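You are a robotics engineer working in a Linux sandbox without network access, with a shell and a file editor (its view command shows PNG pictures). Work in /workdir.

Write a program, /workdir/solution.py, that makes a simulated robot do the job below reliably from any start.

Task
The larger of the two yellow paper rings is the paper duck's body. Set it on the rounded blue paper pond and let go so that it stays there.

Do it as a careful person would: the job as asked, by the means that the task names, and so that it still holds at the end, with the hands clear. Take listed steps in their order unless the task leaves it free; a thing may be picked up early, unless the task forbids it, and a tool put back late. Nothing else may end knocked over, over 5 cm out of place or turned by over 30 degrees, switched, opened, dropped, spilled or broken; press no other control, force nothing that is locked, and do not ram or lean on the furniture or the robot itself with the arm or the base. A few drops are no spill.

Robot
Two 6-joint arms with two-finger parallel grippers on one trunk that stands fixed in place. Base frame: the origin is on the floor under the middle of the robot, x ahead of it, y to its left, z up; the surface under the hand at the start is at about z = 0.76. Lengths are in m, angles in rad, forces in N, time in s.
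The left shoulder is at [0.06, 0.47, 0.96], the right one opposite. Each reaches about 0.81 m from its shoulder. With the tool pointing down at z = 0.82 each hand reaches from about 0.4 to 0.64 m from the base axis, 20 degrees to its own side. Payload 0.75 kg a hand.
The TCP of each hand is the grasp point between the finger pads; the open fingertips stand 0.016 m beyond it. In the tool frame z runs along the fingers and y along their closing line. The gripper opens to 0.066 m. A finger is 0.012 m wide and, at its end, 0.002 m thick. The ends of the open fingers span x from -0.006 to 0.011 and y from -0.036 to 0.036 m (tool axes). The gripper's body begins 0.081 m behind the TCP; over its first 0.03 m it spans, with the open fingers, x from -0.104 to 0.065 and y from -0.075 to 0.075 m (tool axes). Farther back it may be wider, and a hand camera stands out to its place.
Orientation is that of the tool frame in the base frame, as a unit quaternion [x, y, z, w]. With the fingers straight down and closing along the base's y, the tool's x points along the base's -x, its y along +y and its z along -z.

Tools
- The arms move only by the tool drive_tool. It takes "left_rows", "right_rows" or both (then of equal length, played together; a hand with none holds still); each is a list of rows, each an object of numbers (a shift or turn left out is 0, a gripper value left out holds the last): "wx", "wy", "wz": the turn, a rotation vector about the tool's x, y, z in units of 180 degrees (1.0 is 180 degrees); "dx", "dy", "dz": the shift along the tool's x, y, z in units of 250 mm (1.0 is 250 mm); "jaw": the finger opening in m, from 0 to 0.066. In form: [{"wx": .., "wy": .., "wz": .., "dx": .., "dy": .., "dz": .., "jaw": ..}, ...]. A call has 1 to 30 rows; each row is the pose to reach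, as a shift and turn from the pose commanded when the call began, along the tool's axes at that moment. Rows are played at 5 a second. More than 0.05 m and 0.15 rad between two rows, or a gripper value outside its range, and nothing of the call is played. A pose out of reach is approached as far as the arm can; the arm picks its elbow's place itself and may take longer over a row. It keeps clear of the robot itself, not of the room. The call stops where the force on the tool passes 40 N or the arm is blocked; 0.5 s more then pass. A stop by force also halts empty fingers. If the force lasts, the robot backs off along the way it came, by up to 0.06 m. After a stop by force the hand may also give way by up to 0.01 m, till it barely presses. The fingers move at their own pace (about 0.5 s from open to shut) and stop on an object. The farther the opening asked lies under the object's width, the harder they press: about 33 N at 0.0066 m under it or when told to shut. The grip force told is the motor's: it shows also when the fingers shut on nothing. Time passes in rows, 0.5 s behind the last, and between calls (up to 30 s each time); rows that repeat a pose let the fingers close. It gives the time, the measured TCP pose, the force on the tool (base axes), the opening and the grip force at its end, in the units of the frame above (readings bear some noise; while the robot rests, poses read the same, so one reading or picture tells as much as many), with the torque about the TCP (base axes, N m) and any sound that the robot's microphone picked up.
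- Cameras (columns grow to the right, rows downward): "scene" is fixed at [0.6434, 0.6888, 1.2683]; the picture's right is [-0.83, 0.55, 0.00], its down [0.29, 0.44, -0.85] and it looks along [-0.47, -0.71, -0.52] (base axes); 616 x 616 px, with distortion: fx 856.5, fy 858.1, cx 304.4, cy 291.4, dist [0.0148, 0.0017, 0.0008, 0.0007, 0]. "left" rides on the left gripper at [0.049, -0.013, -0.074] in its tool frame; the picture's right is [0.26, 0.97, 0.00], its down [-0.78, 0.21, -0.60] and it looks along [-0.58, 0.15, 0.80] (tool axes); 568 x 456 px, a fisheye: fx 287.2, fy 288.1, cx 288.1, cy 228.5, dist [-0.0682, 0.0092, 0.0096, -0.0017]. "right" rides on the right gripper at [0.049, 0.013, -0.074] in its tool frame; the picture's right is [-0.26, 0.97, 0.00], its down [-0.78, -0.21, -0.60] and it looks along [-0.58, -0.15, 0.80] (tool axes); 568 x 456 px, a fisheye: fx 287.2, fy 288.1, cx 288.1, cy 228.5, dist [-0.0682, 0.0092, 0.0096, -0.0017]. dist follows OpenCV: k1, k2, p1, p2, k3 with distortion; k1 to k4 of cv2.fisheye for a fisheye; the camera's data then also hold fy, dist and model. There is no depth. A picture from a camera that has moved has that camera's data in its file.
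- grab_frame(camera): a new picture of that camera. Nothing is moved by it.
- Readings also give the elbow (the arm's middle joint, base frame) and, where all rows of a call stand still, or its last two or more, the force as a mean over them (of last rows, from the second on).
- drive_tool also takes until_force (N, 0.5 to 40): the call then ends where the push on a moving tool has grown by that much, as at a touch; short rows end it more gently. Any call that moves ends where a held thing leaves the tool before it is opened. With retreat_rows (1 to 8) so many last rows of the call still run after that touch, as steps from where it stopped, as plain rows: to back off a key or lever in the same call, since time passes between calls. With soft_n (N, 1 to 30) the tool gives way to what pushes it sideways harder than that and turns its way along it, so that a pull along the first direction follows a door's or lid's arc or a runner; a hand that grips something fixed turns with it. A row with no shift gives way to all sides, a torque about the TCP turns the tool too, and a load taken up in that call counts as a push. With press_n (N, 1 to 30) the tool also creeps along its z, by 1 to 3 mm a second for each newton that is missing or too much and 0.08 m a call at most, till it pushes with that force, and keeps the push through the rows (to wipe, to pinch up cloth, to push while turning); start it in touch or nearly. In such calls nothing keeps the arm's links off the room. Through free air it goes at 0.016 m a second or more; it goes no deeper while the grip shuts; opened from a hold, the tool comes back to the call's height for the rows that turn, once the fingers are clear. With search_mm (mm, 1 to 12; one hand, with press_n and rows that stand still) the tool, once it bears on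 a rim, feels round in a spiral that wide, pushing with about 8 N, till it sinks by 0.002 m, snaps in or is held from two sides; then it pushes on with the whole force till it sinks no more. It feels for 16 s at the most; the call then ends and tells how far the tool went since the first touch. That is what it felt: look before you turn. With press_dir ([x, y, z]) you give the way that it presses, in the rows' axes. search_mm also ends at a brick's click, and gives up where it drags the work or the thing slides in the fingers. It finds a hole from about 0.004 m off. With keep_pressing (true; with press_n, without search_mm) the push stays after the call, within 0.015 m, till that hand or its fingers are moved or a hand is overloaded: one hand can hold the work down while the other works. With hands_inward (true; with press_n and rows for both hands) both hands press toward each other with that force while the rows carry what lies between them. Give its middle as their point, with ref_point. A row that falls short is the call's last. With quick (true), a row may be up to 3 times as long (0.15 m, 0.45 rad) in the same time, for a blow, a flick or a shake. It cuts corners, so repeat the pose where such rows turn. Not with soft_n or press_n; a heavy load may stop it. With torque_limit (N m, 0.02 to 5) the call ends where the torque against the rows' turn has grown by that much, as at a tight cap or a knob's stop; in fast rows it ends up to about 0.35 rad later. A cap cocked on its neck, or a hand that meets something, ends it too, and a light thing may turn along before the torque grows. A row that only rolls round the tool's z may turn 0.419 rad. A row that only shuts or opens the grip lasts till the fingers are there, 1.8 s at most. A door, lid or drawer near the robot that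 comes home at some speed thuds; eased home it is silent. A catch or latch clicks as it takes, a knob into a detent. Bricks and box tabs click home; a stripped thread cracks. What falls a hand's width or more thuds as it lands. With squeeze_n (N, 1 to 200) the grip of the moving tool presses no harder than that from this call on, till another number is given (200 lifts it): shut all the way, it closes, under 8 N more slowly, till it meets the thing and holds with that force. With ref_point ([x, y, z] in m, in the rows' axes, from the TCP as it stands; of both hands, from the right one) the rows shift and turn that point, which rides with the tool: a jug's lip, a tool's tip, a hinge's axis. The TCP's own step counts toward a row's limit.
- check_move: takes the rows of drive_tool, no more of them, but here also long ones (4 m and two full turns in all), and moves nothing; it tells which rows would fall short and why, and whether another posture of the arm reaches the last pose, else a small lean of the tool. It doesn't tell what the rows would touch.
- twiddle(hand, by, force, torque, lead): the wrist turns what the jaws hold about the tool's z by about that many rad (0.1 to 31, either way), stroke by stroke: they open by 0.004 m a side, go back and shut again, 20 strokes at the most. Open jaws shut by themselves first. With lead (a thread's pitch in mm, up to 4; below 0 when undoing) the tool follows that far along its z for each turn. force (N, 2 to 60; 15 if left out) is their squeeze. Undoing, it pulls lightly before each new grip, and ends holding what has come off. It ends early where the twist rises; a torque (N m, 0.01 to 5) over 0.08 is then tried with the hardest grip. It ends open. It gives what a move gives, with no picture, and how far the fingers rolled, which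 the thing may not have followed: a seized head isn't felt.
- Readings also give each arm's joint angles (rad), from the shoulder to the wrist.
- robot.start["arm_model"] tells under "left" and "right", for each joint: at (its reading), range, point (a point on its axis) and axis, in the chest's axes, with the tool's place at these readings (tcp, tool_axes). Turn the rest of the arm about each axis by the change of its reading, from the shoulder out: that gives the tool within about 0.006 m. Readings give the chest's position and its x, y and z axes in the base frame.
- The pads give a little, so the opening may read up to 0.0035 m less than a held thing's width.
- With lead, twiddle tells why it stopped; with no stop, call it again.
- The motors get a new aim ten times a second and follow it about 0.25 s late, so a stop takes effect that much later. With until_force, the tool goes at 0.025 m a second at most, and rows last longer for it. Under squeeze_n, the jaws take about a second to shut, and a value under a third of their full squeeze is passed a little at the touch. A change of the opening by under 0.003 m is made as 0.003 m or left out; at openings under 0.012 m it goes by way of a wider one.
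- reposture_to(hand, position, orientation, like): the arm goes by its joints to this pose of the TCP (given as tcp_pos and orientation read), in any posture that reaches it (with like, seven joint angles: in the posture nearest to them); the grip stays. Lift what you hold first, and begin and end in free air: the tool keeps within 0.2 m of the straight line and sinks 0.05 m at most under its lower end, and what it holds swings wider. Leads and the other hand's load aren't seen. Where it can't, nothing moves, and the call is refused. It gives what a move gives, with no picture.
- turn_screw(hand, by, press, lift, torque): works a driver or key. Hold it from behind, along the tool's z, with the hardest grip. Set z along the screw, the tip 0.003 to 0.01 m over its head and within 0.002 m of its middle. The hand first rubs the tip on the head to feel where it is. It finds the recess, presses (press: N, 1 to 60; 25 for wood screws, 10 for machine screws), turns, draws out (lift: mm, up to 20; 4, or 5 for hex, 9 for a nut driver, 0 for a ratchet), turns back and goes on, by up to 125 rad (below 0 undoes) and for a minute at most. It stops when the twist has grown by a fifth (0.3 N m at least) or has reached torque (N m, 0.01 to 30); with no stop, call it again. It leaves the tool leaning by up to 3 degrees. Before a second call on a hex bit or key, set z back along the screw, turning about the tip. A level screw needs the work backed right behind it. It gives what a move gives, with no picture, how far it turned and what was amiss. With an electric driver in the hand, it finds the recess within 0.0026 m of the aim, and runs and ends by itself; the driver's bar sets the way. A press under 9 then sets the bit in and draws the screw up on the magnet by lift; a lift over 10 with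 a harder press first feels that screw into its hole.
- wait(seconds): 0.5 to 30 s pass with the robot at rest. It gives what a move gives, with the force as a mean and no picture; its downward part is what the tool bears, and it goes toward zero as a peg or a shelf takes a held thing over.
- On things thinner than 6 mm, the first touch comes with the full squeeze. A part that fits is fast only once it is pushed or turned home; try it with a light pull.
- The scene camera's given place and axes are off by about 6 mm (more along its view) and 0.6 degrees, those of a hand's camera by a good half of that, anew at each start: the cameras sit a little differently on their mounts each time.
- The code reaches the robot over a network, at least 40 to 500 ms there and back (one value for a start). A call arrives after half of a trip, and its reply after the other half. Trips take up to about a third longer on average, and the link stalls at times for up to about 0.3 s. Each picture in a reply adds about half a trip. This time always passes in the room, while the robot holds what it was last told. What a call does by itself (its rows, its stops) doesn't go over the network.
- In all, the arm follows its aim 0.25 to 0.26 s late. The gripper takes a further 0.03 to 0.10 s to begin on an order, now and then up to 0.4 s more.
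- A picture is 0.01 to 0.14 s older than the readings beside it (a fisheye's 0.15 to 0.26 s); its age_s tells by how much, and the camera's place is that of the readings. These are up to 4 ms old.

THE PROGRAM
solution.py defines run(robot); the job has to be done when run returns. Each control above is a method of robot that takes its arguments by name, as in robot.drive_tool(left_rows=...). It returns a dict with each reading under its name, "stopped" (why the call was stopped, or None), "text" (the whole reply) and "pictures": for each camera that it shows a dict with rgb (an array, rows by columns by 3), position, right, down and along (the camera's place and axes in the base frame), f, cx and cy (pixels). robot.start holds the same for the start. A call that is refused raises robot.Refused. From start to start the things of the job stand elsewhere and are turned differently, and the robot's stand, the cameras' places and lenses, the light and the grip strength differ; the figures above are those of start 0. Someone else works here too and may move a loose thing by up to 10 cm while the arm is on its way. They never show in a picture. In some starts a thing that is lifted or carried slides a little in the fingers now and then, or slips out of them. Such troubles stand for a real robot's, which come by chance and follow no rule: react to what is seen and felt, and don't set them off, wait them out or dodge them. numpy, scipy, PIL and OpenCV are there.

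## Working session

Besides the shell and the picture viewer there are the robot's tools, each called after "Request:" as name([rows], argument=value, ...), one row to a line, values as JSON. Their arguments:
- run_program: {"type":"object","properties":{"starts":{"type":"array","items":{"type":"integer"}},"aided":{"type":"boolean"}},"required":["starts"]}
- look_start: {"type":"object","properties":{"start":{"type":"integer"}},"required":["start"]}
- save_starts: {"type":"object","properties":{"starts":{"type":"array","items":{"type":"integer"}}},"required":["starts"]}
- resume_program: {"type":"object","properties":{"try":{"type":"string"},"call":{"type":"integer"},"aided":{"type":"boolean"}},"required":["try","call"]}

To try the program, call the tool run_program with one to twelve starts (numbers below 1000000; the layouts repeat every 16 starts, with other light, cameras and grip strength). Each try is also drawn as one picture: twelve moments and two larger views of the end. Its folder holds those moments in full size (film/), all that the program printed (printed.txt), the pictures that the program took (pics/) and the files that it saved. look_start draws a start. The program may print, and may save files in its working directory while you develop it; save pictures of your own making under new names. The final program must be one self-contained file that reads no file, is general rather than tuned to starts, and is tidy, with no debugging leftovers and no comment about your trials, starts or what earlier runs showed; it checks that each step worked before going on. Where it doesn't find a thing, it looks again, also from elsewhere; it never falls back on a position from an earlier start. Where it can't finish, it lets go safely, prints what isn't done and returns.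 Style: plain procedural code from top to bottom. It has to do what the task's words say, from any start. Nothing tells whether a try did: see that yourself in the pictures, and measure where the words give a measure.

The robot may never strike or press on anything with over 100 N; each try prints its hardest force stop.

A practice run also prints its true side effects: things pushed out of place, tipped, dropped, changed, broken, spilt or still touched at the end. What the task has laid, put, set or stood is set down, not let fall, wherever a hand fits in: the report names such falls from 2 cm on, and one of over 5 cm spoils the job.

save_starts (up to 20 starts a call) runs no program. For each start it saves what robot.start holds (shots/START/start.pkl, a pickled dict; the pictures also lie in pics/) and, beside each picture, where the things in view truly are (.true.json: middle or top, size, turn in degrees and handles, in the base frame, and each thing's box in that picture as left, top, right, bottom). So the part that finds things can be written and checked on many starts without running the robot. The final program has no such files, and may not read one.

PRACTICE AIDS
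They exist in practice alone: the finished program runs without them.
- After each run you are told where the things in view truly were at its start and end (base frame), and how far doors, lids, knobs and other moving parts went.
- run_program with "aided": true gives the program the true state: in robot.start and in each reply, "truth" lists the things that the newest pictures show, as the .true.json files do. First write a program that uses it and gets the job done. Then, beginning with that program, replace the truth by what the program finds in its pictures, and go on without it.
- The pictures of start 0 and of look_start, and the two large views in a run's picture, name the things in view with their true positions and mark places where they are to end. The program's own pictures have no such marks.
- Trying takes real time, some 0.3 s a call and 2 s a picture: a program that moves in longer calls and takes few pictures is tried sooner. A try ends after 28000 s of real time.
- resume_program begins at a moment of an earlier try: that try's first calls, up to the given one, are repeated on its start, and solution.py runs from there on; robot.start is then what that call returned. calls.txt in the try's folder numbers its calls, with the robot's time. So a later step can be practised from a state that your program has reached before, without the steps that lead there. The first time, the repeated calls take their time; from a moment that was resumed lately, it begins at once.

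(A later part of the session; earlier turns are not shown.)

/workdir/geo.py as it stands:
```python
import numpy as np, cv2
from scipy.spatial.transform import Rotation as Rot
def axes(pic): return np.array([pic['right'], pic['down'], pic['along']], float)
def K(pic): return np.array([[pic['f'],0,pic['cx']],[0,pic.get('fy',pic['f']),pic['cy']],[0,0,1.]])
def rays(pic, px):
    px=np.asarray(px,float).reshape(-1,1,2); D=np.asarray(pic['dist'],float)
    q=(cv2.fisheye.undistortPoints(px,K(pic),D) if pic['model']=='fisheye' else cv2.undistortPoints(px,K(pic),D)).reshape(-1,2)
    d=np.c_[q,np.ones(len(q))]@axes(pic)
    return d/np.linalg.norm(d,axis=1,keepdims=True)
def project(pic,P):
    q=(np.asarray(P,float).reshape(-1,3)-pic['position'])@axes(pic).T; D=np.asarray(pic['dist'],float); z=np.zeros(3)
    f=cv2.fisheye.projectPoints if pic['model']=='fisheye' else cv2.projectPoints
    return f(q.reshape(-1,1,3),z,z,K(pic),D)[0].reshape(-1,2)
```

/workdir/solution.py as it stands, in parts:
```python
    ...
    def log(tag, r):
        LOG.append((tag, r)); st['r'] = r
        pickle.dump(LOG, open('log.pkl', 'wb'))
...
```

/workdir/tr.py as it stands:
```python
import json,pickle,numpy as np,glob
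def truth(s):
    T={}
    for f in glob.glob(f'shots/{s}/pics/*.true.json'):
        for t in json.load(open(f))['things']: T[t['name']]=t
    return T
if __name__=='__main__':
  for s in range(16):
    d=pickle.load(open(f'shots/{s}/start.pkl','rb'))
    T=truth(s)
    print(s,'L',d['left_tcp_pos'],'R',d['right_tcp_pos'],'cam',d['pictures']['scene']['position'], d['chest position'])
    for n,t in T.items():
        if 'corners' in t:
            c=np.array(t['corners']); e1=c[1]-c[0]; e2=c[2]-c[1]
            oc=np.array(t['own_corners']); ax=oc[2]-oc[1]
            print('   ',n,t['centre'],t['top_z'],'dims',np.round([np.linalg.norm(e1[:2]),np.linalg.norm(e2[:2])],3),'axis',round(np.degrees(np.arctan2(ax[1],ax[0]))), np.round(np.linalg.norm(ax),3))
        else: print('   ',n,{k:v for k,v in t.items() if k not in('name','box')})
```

```bash
cd /workdir; cat > per.py <<'E'
import cv2
import numpy as np
from scipy.optimize import least_squares
from scipy.spatial import cKDTree
from geo import *
TABLE=0.76
UP=np.array([0,0,1.])
def unit(v): return v/np.linalg.norm(v,axis=-1,keepdims=True)
def on_plane(pic,px,z):
    d=rays(pic,px)
    return pic['position']+d*((z-pic['position'][2])/np.minimum(d[:,2],-1e-3))[:,None]
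def colours(pic):
    rgb=cv2.GaussianBlur(pic['rgb'],(0,0),0.7)
    h,s,v=cv2.split(cv2.cvtColor(rgb,cv2.COLOR_RGB2HSV))
    chroma=np.ptp(rgb,axis=2)
    yellow=(h>=11)&(h<=36)&(s>85)&(chroma>48)
    blue=(h>=97)&(h<=114)&(s>115)&(chroma>40)
    dark=(v<85)&~yellow&~blue
    return yellow,blue,dark
def patches(mask,cover):
    mask=cv2.morphologyEx(mask.astype(np.uint8),cv2.MORPH_OPEN,np.ones((2,2),np.uint8),anchor=(0,0)) if False else mask.astype(np.uint8)
    hidden=cv2.dilate(cover.astype(np.uint8),np.ones((7,7),np.uint8),borderType=cv2.BORDER_CONSTANT,borderValue=1)>0
    out=[]
    for c in cv2.findContours(mask,cv2.RETR_EXTERNAL,cv2.CHAIN_APPROX_NONE)[0]:
        if cv2.contourArea(c)>250:
            px=c[:,0]
            out.append((px,~hidden[px[:,1],px[:,0]]))
    return out
def rims(ring):
    side=unit(np.cross(UP,ring['axis'])+[1e-6,0,0]); up=np.cross(ring['axis'],side)
    a=np.linspace(0,2*np.pi,48,endpoint=False)[:,None]; sq=ring.get('squash',0)
    c=(ring['radius']-sq)*np.cos(a)*side+(ring['radius']+sq)*np.sin(a)*up
    h=ring['axis']*ring['length']/2
    return ring['centre']+np.r_[c+h,c-h]
def soften(r,c): return np.sign(r)*c*np.sqrt(np.log1p((r/c)**2))
def fit_ring(pic,edge,guess,size_sd,height_sd):
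    look=unit(guess['centre']-pic['position']); e1=unit(np.cross(look,pic['down'])); view=np.array([e1,np.cross(look,e1),look])
    def flat(d):
        q=d@view.T
        return pic['f']*q[:,:2]/np.maximum(q[:,2:],1e-3)
    seen=flat(rays(pic,edge)); few=seen[::max(1,len(seen)//120)]
    standing=abs(guess['axis'][2])>0.7
    s1=unit(np.cross(UP,guess['axis'])+[1e-6,0,0]); s2=np.cross(guess['axis'],s1)
    def shape(x):
        return dict(guess,centre=guess['centre']+x[:3]/100,axis=unit(guess['axis']+x[3]*s1+x[4]*s2),radius=guess['radius']+x[5]/100,length=guess['length']+x[6]/100)
    def hull(ring):
        p=flat(rims(ring)-pic['position'])
        return p[cv2.convexHull(p.astype(np.float32),returnPoints=False)[:,0]]
    def misfit(ring,pts):
        p=hull(ring); t=np.roll(p,-1,0)-p; n=unit(np.c_[t[:,1],-t[:,0]])
        return (pts@n.T-(p*n).sum(1)).max(1)+0.5
    def res(x,c):
        ring=shape(x); rest=ring['length']/2 if standing else ring['radius']
        tilt=ring['axis'][:2] if standing else [ring['axis'][2],0]
        return np.r_[soften(misfit(ring,few),c)/np.sqrt(len(few)/15),(ring['centre'][2]-TABLE-rest)/height_sd,x[5:]/100/size_sd,np.array(tilt)/0.06]
    x=np.zeros(7)
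    for c in (6,1.2):
        x=least_squares(res,x,args=(c,),diff_step=None,max_nfev=25,xtol=1e-3,ftol=1e-3).x
    ring=shape(x); p=hull(ring); p=np.r_[p,p[:1]]
    s=np.r_[0,np.cumsum(np.linalg.norm(np.diff(p,axis=0),axis=1))]; u=np.linspace(0,s[-1],100,endpoint=False)
    tol=max(1.5,s[-1]/200)
    ring['seen']=np.mean(cKDTree(seen).query(np.c_[np.interp(u,s,p[:,0]),np.interp(u,s,p[:,1])])[0]<tol+0.5)
    m=misfit(ring,seen); ring['inl']=np.mean(np.abs(m)<tol); ring['rms']=np.sqrt(np.mean(m[np.abs(m)<tol]**2)) if ring['inl']>0 else 9
    return ring
def find_rings(pic):
    yellow,blue,dark=colours(pic); out=[]
    for px,free in patches(yellow,dark):
        if free.sum()<40: continue
        P=on_plane(pic,px,TABLE+0.025); c=P.mean(0)
        if not(0.12<c[0]<0.75 and abs(c[1])<0.7): continue
        axes_=[np.array([np.cos(a),np.sin(a),0]) for a in np.arange(4)*np.pi/4]+[UP]
        fits=[fit_ring(pic,px[free],dict(centre=c,axis=a,radius=0.025,length=0.05),0.015,0.001) for a in axes_]
        fits.sort(key=lambda r:-(r['seen']*r['inl']-0.2*r['rms']))
        fits[0]['second']=[(round(f['seen'],2),round(f['rms'],2),np.round(f['axis'],1).tolist()) for f in fits if abs(f['axis']@fits[0]['axis'])<0.9][:1]
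        out.append(fits[0])
    return out
E
cat > t1.py <<'E'
import pickle,time,sys
from per import *
from tr import truth
rows=[]
for s in range(56):
    d=pickle.load(open(f'shots/{s}/start.pkl','rb')); T=truth(s)
    for cam,p in d['pictures'].items():
        t=time.time(); F=find_rings(p); t=time.time()-t
        for r in F:
            n=min(('large paper ring','small paper ring'),key=lambda n:np.linalg.norm(np.array(T[n]['centre'][:2])-r['centre'][:2]) if n in T else 9)
            e=r['centre'][:2]-T[n]['centre'][:2]
            if np.linalg.norm(e)>0.07: n='other'
            yaw=np.degrees(np.arctan2(r['axis'][1],r['axis'][0]))%180 if abs(r['axis'][2])<0.7 else -1
            rows.append((s,cam,n[:5],*np.round(e*1000,1),round(r['radius']*1000,1),round(r['length']*1000,1),round(yaw),round(r['seen'],2),round(r['inl'],2),round(r['rms'],2),r['second'],round(t,1)))
pickle.dump(rows,open('rows.pkl','wb'))
E
time python3 t1.py; python3 -c "
import pickle,numpy as np
rows=pickle.load(open('rows.pkl','rb'))
for cam in ('scene','left','right'):
  for n in ('large','small','other'):
    A=np.array([r[3:11] for r in rows if r[1]==cam and r[2]==n],float)
    if not len(A): continue
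    g=(A[:,5]>0.75)&(A[:,6]>0.8)
    print(cam,n,len(A),'good',g.sum())
    if g.any():
      for f in (np.min,np.median,np.max): print('    ',f(A[g],axis=0).round(2))
print(max(r[-1] for r in rows))
for r in rows:
    if r[2]=='other' and r[8]>0.7 and r[9]>0.75: print(*r)
"
```

```text
scene large 56 good 52
     [-20.9  -18.9   28.3   55.1   82.     0.76   1.     0.25]
     [-2.05  0.35 29.2  56.4  83.    0.79  1.    0.29]
     [16.5  20.8  29.9  58.3  85.    0.87  1.    0.39]
scene small 52 good 30
     [-20.4  -15.5   22.3   53.    83.     0.76   1.     0.24]
     [ 0.4   2.4  23.   54.7  85.    0.79  1.    0.28]
     [14.9  25.5  23.8  55.8  87.    0.86  1.    0.37]
scene other 67 good 8
     [211.3   93.8   21.    42.7    3.     0.8    0.82   0.28]
     [263.15 179.45  30.75  78.3   46.5    0.89   0.88   0.48]
     [286.4  228.8   47.5  126.9   91.     1.     0.98   0.73]
left large 40 good 18
     [-18.5  -14.7   26.7   53.    80.     0.76   1.     0.31]
     [-6.75  1.1  28.4  56.8  83.    1.    1.    0.36]
     [-0.1  52.3  29.4  59.7  85.    1.    1.    0.38]
left small 5 good 1
     [-2.2  57.1  20.7  49.3  82.    1.    1.    0.31]
     [-2.2  57.1  20.7  49.3  82.    1.    1.    0.31]
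     [-2.2  57.1  20.7  49.3  82.    1.    1.    0.31]
left other 70 good 19
     [224.9  126.9   21.6   32.3    3.     0.78   0.81   0.5 ]
     [245.3  215.5   41.6   42.3   88.     0.93   0.89   0.62]
     [264.6  249.1   45.1  119.   177.     1.     0.96   0.69]
right large 58 good 25
     [-15.1  -20.4   27.4   54.1   76.     0.76   0.88   0.27]
     [ -2.1  -10.8   28.6   56.8   82.     1.     1.     0.34]
     [ 5.2  16.4  29.8  57.9  87.    1.    1.    0.39]
right small 57 good 33
     [-32.   -22.7   21.6   52.2   76.     0.76   1.     0.28]
     [-9.6  -3.4  22.8  54.3  83.    1.    1.    0.32]
     [13.   16.7  23.4  55.7  88.    1.    1.    0.39]
right other 146 good 8
     [ 210.1  -121.6    17.     74.4    70.      0.76    0.84    0.36]
     [251.1   53.9   20.25  94.8  173.5    0.78   0.86   0.51]
     [274.2   84.    52.3  117.1  180.     0.88   0.89   0.58]
1.5
1 scene other 285.8 136.1 25.3 126.9 5 0.8 0.82 0.47 [(np.float64(0.6), np.float64(0.6), [0.1, 0.3, 0.9])] 1.1
1 left other 240.3 224.0 44.1 35.8 87 0.75 1.0 0.38 [(np.float64(0.74), np.float64(0.64), [0.0, 0.1, 1.0])] 0.4
2 right other 248.4 -131.0 48.8 110.0 80 0.75 0.8 0.6 [(np.float64(0.58), np.float64(0.86), [0.1, 0.1, 1.0])] 0.7
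3 left other 230.3 229.0 43.6 32.3 90 0.91 0.96 0.69 [(np.float64(0.87), np.float64(0.58), [-1.0, 0.0, -0.0])] 0.2
4 right other 270.1 -121.6 51.5 111.9 73 0.78 0.89 0.36 [(np.float64(0.54), np.float64(0.72), [0.1, 0.0, 1.0])] 0.7
4 left other 241.7 212.5 41.6 42.9 88 0.9 0.83 0.62 [(np.float64(0.95), np.float64(0.61), [1.0, -0.1, 0.0])] 0.5
4 left other 266.5 129.3 23.4 115.2 5 0.71 0.86 0.52 [(np.float64(0.72), np.float64(0.66), [-0.1, 1.0, -0.2])] 0.5
5 left other 250.7 225.2 41.6 42.4 86 0.9 0.84 0.63 [(np.float64(0.93), np.float64(0.57), [-1.0, 0.1, -0.0])] 0.5
8 left other 247.0 218.4 40.7 41.0 88 0.93 0.86 0.62 [(np.float64(0.94), np.float64(0.61), [-1.0, 0.1, -0.0])] 0.5
9 left other 258.7 230.5 44.4 42.0 84 0.95 0.89 0.59 [(np.float64(0.95), np.float64(0.58), [1.0, -0.1, 0.1])] 0.7
9 left other 273.1 151.0 24.3 120.5 3 0.92 0.8 0.52 [(np.float64(0.84), np.float64(0.78), [-0.1, 1.0, -0.1])] 0.7
11 scene other 283.9 128.5 23.4 120.2 3 0.83 0.78 0.3 [(np.float64(0.48), np.float64(1.17), [0.1, -0.7, 0.7])] 0.8
14 right other 219.7 49.5 17.0 74.4 172 0.87 0.84 0.56 [(np.float64(0.33), np.float64(0.81), [0.0, -0.0, 1.0])] 1.1
15 scene other 272.8 202.8 24.3 79.9 177 0.71 0.9 0.41 [(np.float64(0.65), np.float64(0.83), [-0.0, 1.0, 0.1])] 0.7
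17 left other 239.6 221.2 43.0 34.0 88 0.89 0.88 0.6 [(np.float64(0.9), np.float64(0.58), [-1.0, 0.1, -0.0])] 0.3
18 scene other 245.1 222.8 38.4 42.7 91 0.91 0.83 0.73 [(np.float64(0.85), np.float64(0.7), [0.0, 0.1, 1.0])] 0.9
18 scene other 269.5 130.7 24.1 106.0 6 0.87 0.78 0.55 [(np.float64(0.34), np.float64(0.56), [0.1, 1.0, -0.1])] 0.9
18 left other 262.6 208.1 45.1 43.3 85 0.93 0.87 0.62 [(np.float64(0.95), np.float64(0.6), [-1.0, 0.1, -0.1])] 0.5
19 right other 275.7 -120.5 54.8 112.6 72 0.74 0.82 0.52 [(np.float64(0.52), np.float64(0.76), [0.1, 0.0, 1.0])] 0.8
20 left other 278.0 219.7 24.3 87.8 178 0.73 0.84 0.54 [(np.float64(0.73), np.float64(0.71), [0.0, 0.2, 1.0])] 0.4
21 scene other 251.6 224.4 47.5 48.9 88 1.0 0.98 0.49 [(np.float64(0.94), np.float64(0.57), [1.0, -0.1, 0.0])] 0.8
21 scene other 275.2 134.4 25.7 124.6 5 0.93 0.78 0.48 [(np.float64(0.91), np.float64(0.73), [-0.1, 1.0, -0.2])] 0.8
21 right other 239.2 60.1 19.7 87.9 172 0.71 0.86 0.55 [(np.float64(0.33), np.float64(0.76), [-0.2, 1.0, 0.0])] 1.0
22 right other 267.0 23.3 35.7 131.2 77 0.84 0.76 0.64 [(np.float64(0.48), np.float64(0.83), [0.2, -0.0, 1.0])] 0.9
22 right other 260.5 71.8 20.0 94.7 175 0.92 0.78 0.58 [(np.float64(0.4), np.float64(0.66), [-0.1, 1.0, 0.1])] 0.9
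23 scene other 253.2 228.8 43.1 49.5 88 1.0 0.98 0.52 [(np.float64(0.94), np.float64(0.72), [0.0, 0.0, 1.0])] 1.0
23 scene other 276.9 138.5 26.0 114.3 5 0.92 0.78 0.52 [(np.float64(0.87), np.float64(0.85), [-0.2, 1.0, -0.2])] 1.0
24 scene other 273.1 93.8 22.0 107.1 3 0.81 0.86 0.31 [(np.float64(0.43), np.float64(0.93), [-0.1, 1.0, 0.2])] 0.8
24 right other 243.8 81.1 19.7 87.1 179 0.79 0.87 0.58 [(np.float64(0.37), np.float64(0.8), [0.0, -0.1, 1.0])] 0.9
24 left other 231.1 215.2 39.5 40.4 88 0.96 0.89 0.67 [(np.float64(0.92), np.float64(0.62), [1.0, -0.1, 0.0])] 0.4
25 scene other 211.3 225.0 36.2 47.3 88 1.0 0.95 0.54 [(np.float64(0.91), np.float64(0.73), [0.0, 0.0, 1.0])] 1.0
25 left other 258.0 249.1 24.3 85.9 177 0.94 0.83 0.6 [(np.float64(0.9), np.float64(0.71), [0.0, 1.0, -0.1])] 0.7
30 right other 210.1 58.3 20.1 79.5 175 0.88 0.84 0.54 [(np.float64(0.64), np.float64(0.75), [0.0, -0.2, 1.0])] 0.8
31 left other 264.6 214.0 43.4 36.0 85 0.78 0.96 0.62 [(np.float64(0.75), np.float64(0.6), [0.0, 0.1, 1.0])] 0.3
32 left other 233.7 237.3 39.3 29.9 89 0.72 0.9 0.62 [(np.float64(0.69), np.float64(0.66), [0.0, 0.2, 1.0])] 0.1
33 right other 262.3 107.3 21.9 97.9 179 0.73 0.86 0.56 [(np.float64(0.33), np.float64(0.59), [-0.2, 1.0, 0.0])] 0.8
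34 right other 247.3 91.1 21.4 94.4 1 0.77 0.78 0.56 [(np.float64(0.7), np.float64(0.82), [0.0, -0.2, 1.0])] 0.7
34 left other 260.0 203.8 39.3 44.0 84 0.89 0.8 0.61 [(np.float64(0.91), np.float64(0.65), [-1.0, 0.1, -0.1])] 0.4
35 left other 224.9 223.1 40.9 41.9 86 0.99 0.91 0.63 [(np.float64(0.97), np.float64(0.59), [1.0, -0.1, 0.0])] 0.4
35 left other 245.3 141.0 21.6 112.2 5 0.84 0.9 0.53 [(np.float64(0.81), np.float64(0.75), [-0.2, 1.0, -0.1])] 0.4
36 right other 274.2 -118.5 52.3 112.8 70 0.77 0.85 0.48 [(np.float64(0.57), np.float64(0.79), [0.1, 0.0, 1.0])] 0.7
36 left other 230.4 215.5 42.0 42.3 88 1.0 0.93 0.66 [(np.float64(0.98), np.float64(0.63), [-1.0, 0.1, -0.0])] 0.5
36 left other 254.9 131.7 23.0 116.2 5 0.73 0.89 0.53 [(np.float64(0.74), np.float64(0.73), [-0.2, 1.0, -0.2])] 0.5
37 scene other 275.0 104.4 21.0 112.8 3 0.85 0.85 0.31 [(np.float64(0.16), np.float64(0.81), [0.0, 0.0, 1.0])] 0.7
37 right other 219.4 14.6 27.2 120.9 72 0.84 0.76 0.55 [(np.float64(0.52), np.float64(0.78), [0.2, -0.1, 1.0])] 0.8
38 scene other 262.2 136.3 26.4 119.1 5 0.92 0.77 0.52 [(np.float64(0.84), np.float64(0.75), [-0.1, 1.0, -0.2])] 0.8
38 right other 252.6 70.3 20.2 92.1 175 0.91 0.8 0.58 [(np.float64(0.38), np.float64(0.68), [-0.1, 1.0, 0.1])] 0.9
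38 left other 241.8 232.3 23.3 80.1 177 0.93 0.81 0.62 [(np.float64(0.91), np.float64(0.69), [0.0, 1.0, -0.1])] 0.4
40 left other 249.4 213.1 41.7 42.5 87 0.87 0.8 0.52 [(np.float64(0.92), np.float64(0.62), [-1.0, 0.1, -0.0])] 0.4
43 scene other 286.4 128.0 24.9 110.8 3 0.87 0.89 0.28 [(np.float64(0.72), np.float64(0.82), [-0.0, 1.0, -0.2])] 0.6
45 left other 258.1 207.4 43.9 33.4 90 0.87 0.94 0.52 [(np.float64(0.82), np.float64(0.57), [1.0, -0.1, 0.1])] 0.2
49 left other 235.6 209.7 43.7 42.7 85 0.99 0.91 0.68 [(np.float64(0.98), np.float64(0.59), [-1.0, 0.1, -0.0])] 0.5
49 left other 254.7 126.9 23.3 119.0 3 0.83 0.91 0.5 [(np.float64(0.86), np.float64(0.81), [-0.1, 1.0, -0.2])] 0.5
50 right other 247.9 -106.3 35.3 129.3 82 0.86 0.79 0.59 [(np.float64(0.47), np.float64(0.86), [0.2, 0.0, 1.0])] 0.7
50 right other 243.1 84.0 20.0 91.0 180 0.78 0.86 0.49 [(np.float64(0.54), np.float64(0.77), [0.0, -0.2, 1.0])] 0.7
50 left other 260.6 208.4 44.2 43.9 85 0.91 0.86 0.66 [(np.float64(0.94), np.float64(0.59), [-1.0, 0.1, -0.1])] 0.4
51 right other 258.7 -121.1 43.7 117.1 81 0.8 0.84 0.5 [(np.float64(0.73), np.float64(0.8), [0.1, 0.0, 1.0])] 0.5
51 left other 229.3 225.7 22.1 62.0 178 0.87 0.8 0.59 [(np.float64(0.84), np.float64(0.81), [-0.1, 1.0, -0.1])] 0.4
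52 right other 271.0 -117.2 51.2 109.3 70 0.74 0.83 0.54 [(np.float64(0.55), np.float64(0.87), [0.1, 0.0, 1.0])] 0.8
52 left other 238.5 219.0 39.6 41.3 88 0.93 0.82 0.69 [(np.float64(0.89), np.float64(0.62), [-1.0, 0.0, -0.0])] 0.4
54 right other 258.4 64.6 20.4 98.6 176 0.76 0.87 0.52 [(np.float64(0.32), np.float64(0.66), [-0.2, 1.0, 0.0])] 0.7
real	1m30.091s
user	1m28.559s
sys	0m0.593s
```

```bash
cd /workdir; cat > t2.py <<'E'
import pickle,time,sys
from per import *
from tr import truth
rows=[]
for s in range(56):
    d=pickle.load(open(f'shots/{s}/start.pkl','rb')); T=truth(s)
    for cam,p in d['pictures'].items():
        y,b,dk=colours(p)
        for px,free in patches(y,dk):
            if free.sum()<40: continue
            c=on_plane(p,px,0.785).mean(0)
            if not(0.12<c[0]<0.75 and abs(c[1])<0.7): continue
            m=np.zeros(y.shape,np.uint8); cv2.fillPoly(m,[px],1); m=cv2.erode(m&y,np.ones((5,5),np.uint8))>0
            if m.sum()<50: continue
            g=cv2.GaussianBlur(p['rgb'],(0,0),1)[m].astype(float).sum(1); q=np.percentile(g,[5,50,95])
            ring=c[0]<0.45 and abs(c[1])<0.2
            rows.append((cam,ring,(q[2]-q[0])/q[1],free.mean()))
for cam in('scene','left','right'):
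    for ring in (True,False):
        a=np.array([r[2] for r in rows if r[0]==cam and r[1]==ring and r[3]>0.6])
        print(cam,ring,len(a),np.percentile(a,[0,2,10,50,90,98,100]).round(2))
E
python3 t2.py; python3 -c "
import pickle,numpy as np
from scipy.spatial.transform import Rotation as Rot
L=pickle.load(open('runs/002_start0/log.pkl','rb'))
for tag,r in L:
    if 'left_tcp_pos' in r: last=r
    if 'left' in r['pictures']:
        p=r['pictures']['left'];R=Rot.from_quat(last['left_orientation']).inv()
        print(tag,np.round(R.apply(p['position']-last['left_tcp_pos']),4),np.round(R.apply(p['along']),3))
"
```

```text
scene True 94 [0.14 0.24 0.34 0.52 0.64 0.74 0.75]
scene False 43 [0.03 0.04 0.05 0.08 0.13 0.18 0.2 ]
left True 34 [0.22 0.33 0.43 0.54 0.63 0.67 0.67]
left False 48 [0.03 0.03 0.04 0.08 0.11 0.15 0.16]
right True 98 [0.09 0.22 0.3  0.45 0.65 0.77 0.89]
right False 134 [0.01 0.02 0.03 0.05 0.1  0.11 0.17]
over_left [ 0.0478 -0.0125 -0.0737] [-0.577  0.151  0.802]
h88_left [ 0.0477 -0.0127 -0.0737] [-0.578  0.153  0.802]
h85_left [ 0.0477 -0.0127 -0.0735] [-0.577  0.153  0.802]
h825_left [ 0.0475 -0.0127 -0.0738] [-0.577  0.152  0.803]
h793_left [ 0.0478 -0.0127 -0.0738] [-0.577  0.153  0.802]
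shut_left [ 0.0477 -0.0126 -0.0733] [-0.578  0.152  0.802]
lift_left [ 0.0477 -0.0124 -0.0739] [-0.577  0.153  0.802]
carry_left [ 0.0479 -0.0126 -0.0737] [-0.578  0.152  0.802]
lower_left [ 0.0475 -0.0126 -0.0737] [-0.577  0.152  0.802]
open_left [ 0.0474 -0.0125 -0.0737] [-0.577  0.151  0.803]
up_left [ 0.0475 -0.0128 -0.0739] [-0.576  0.152  0.803]
```

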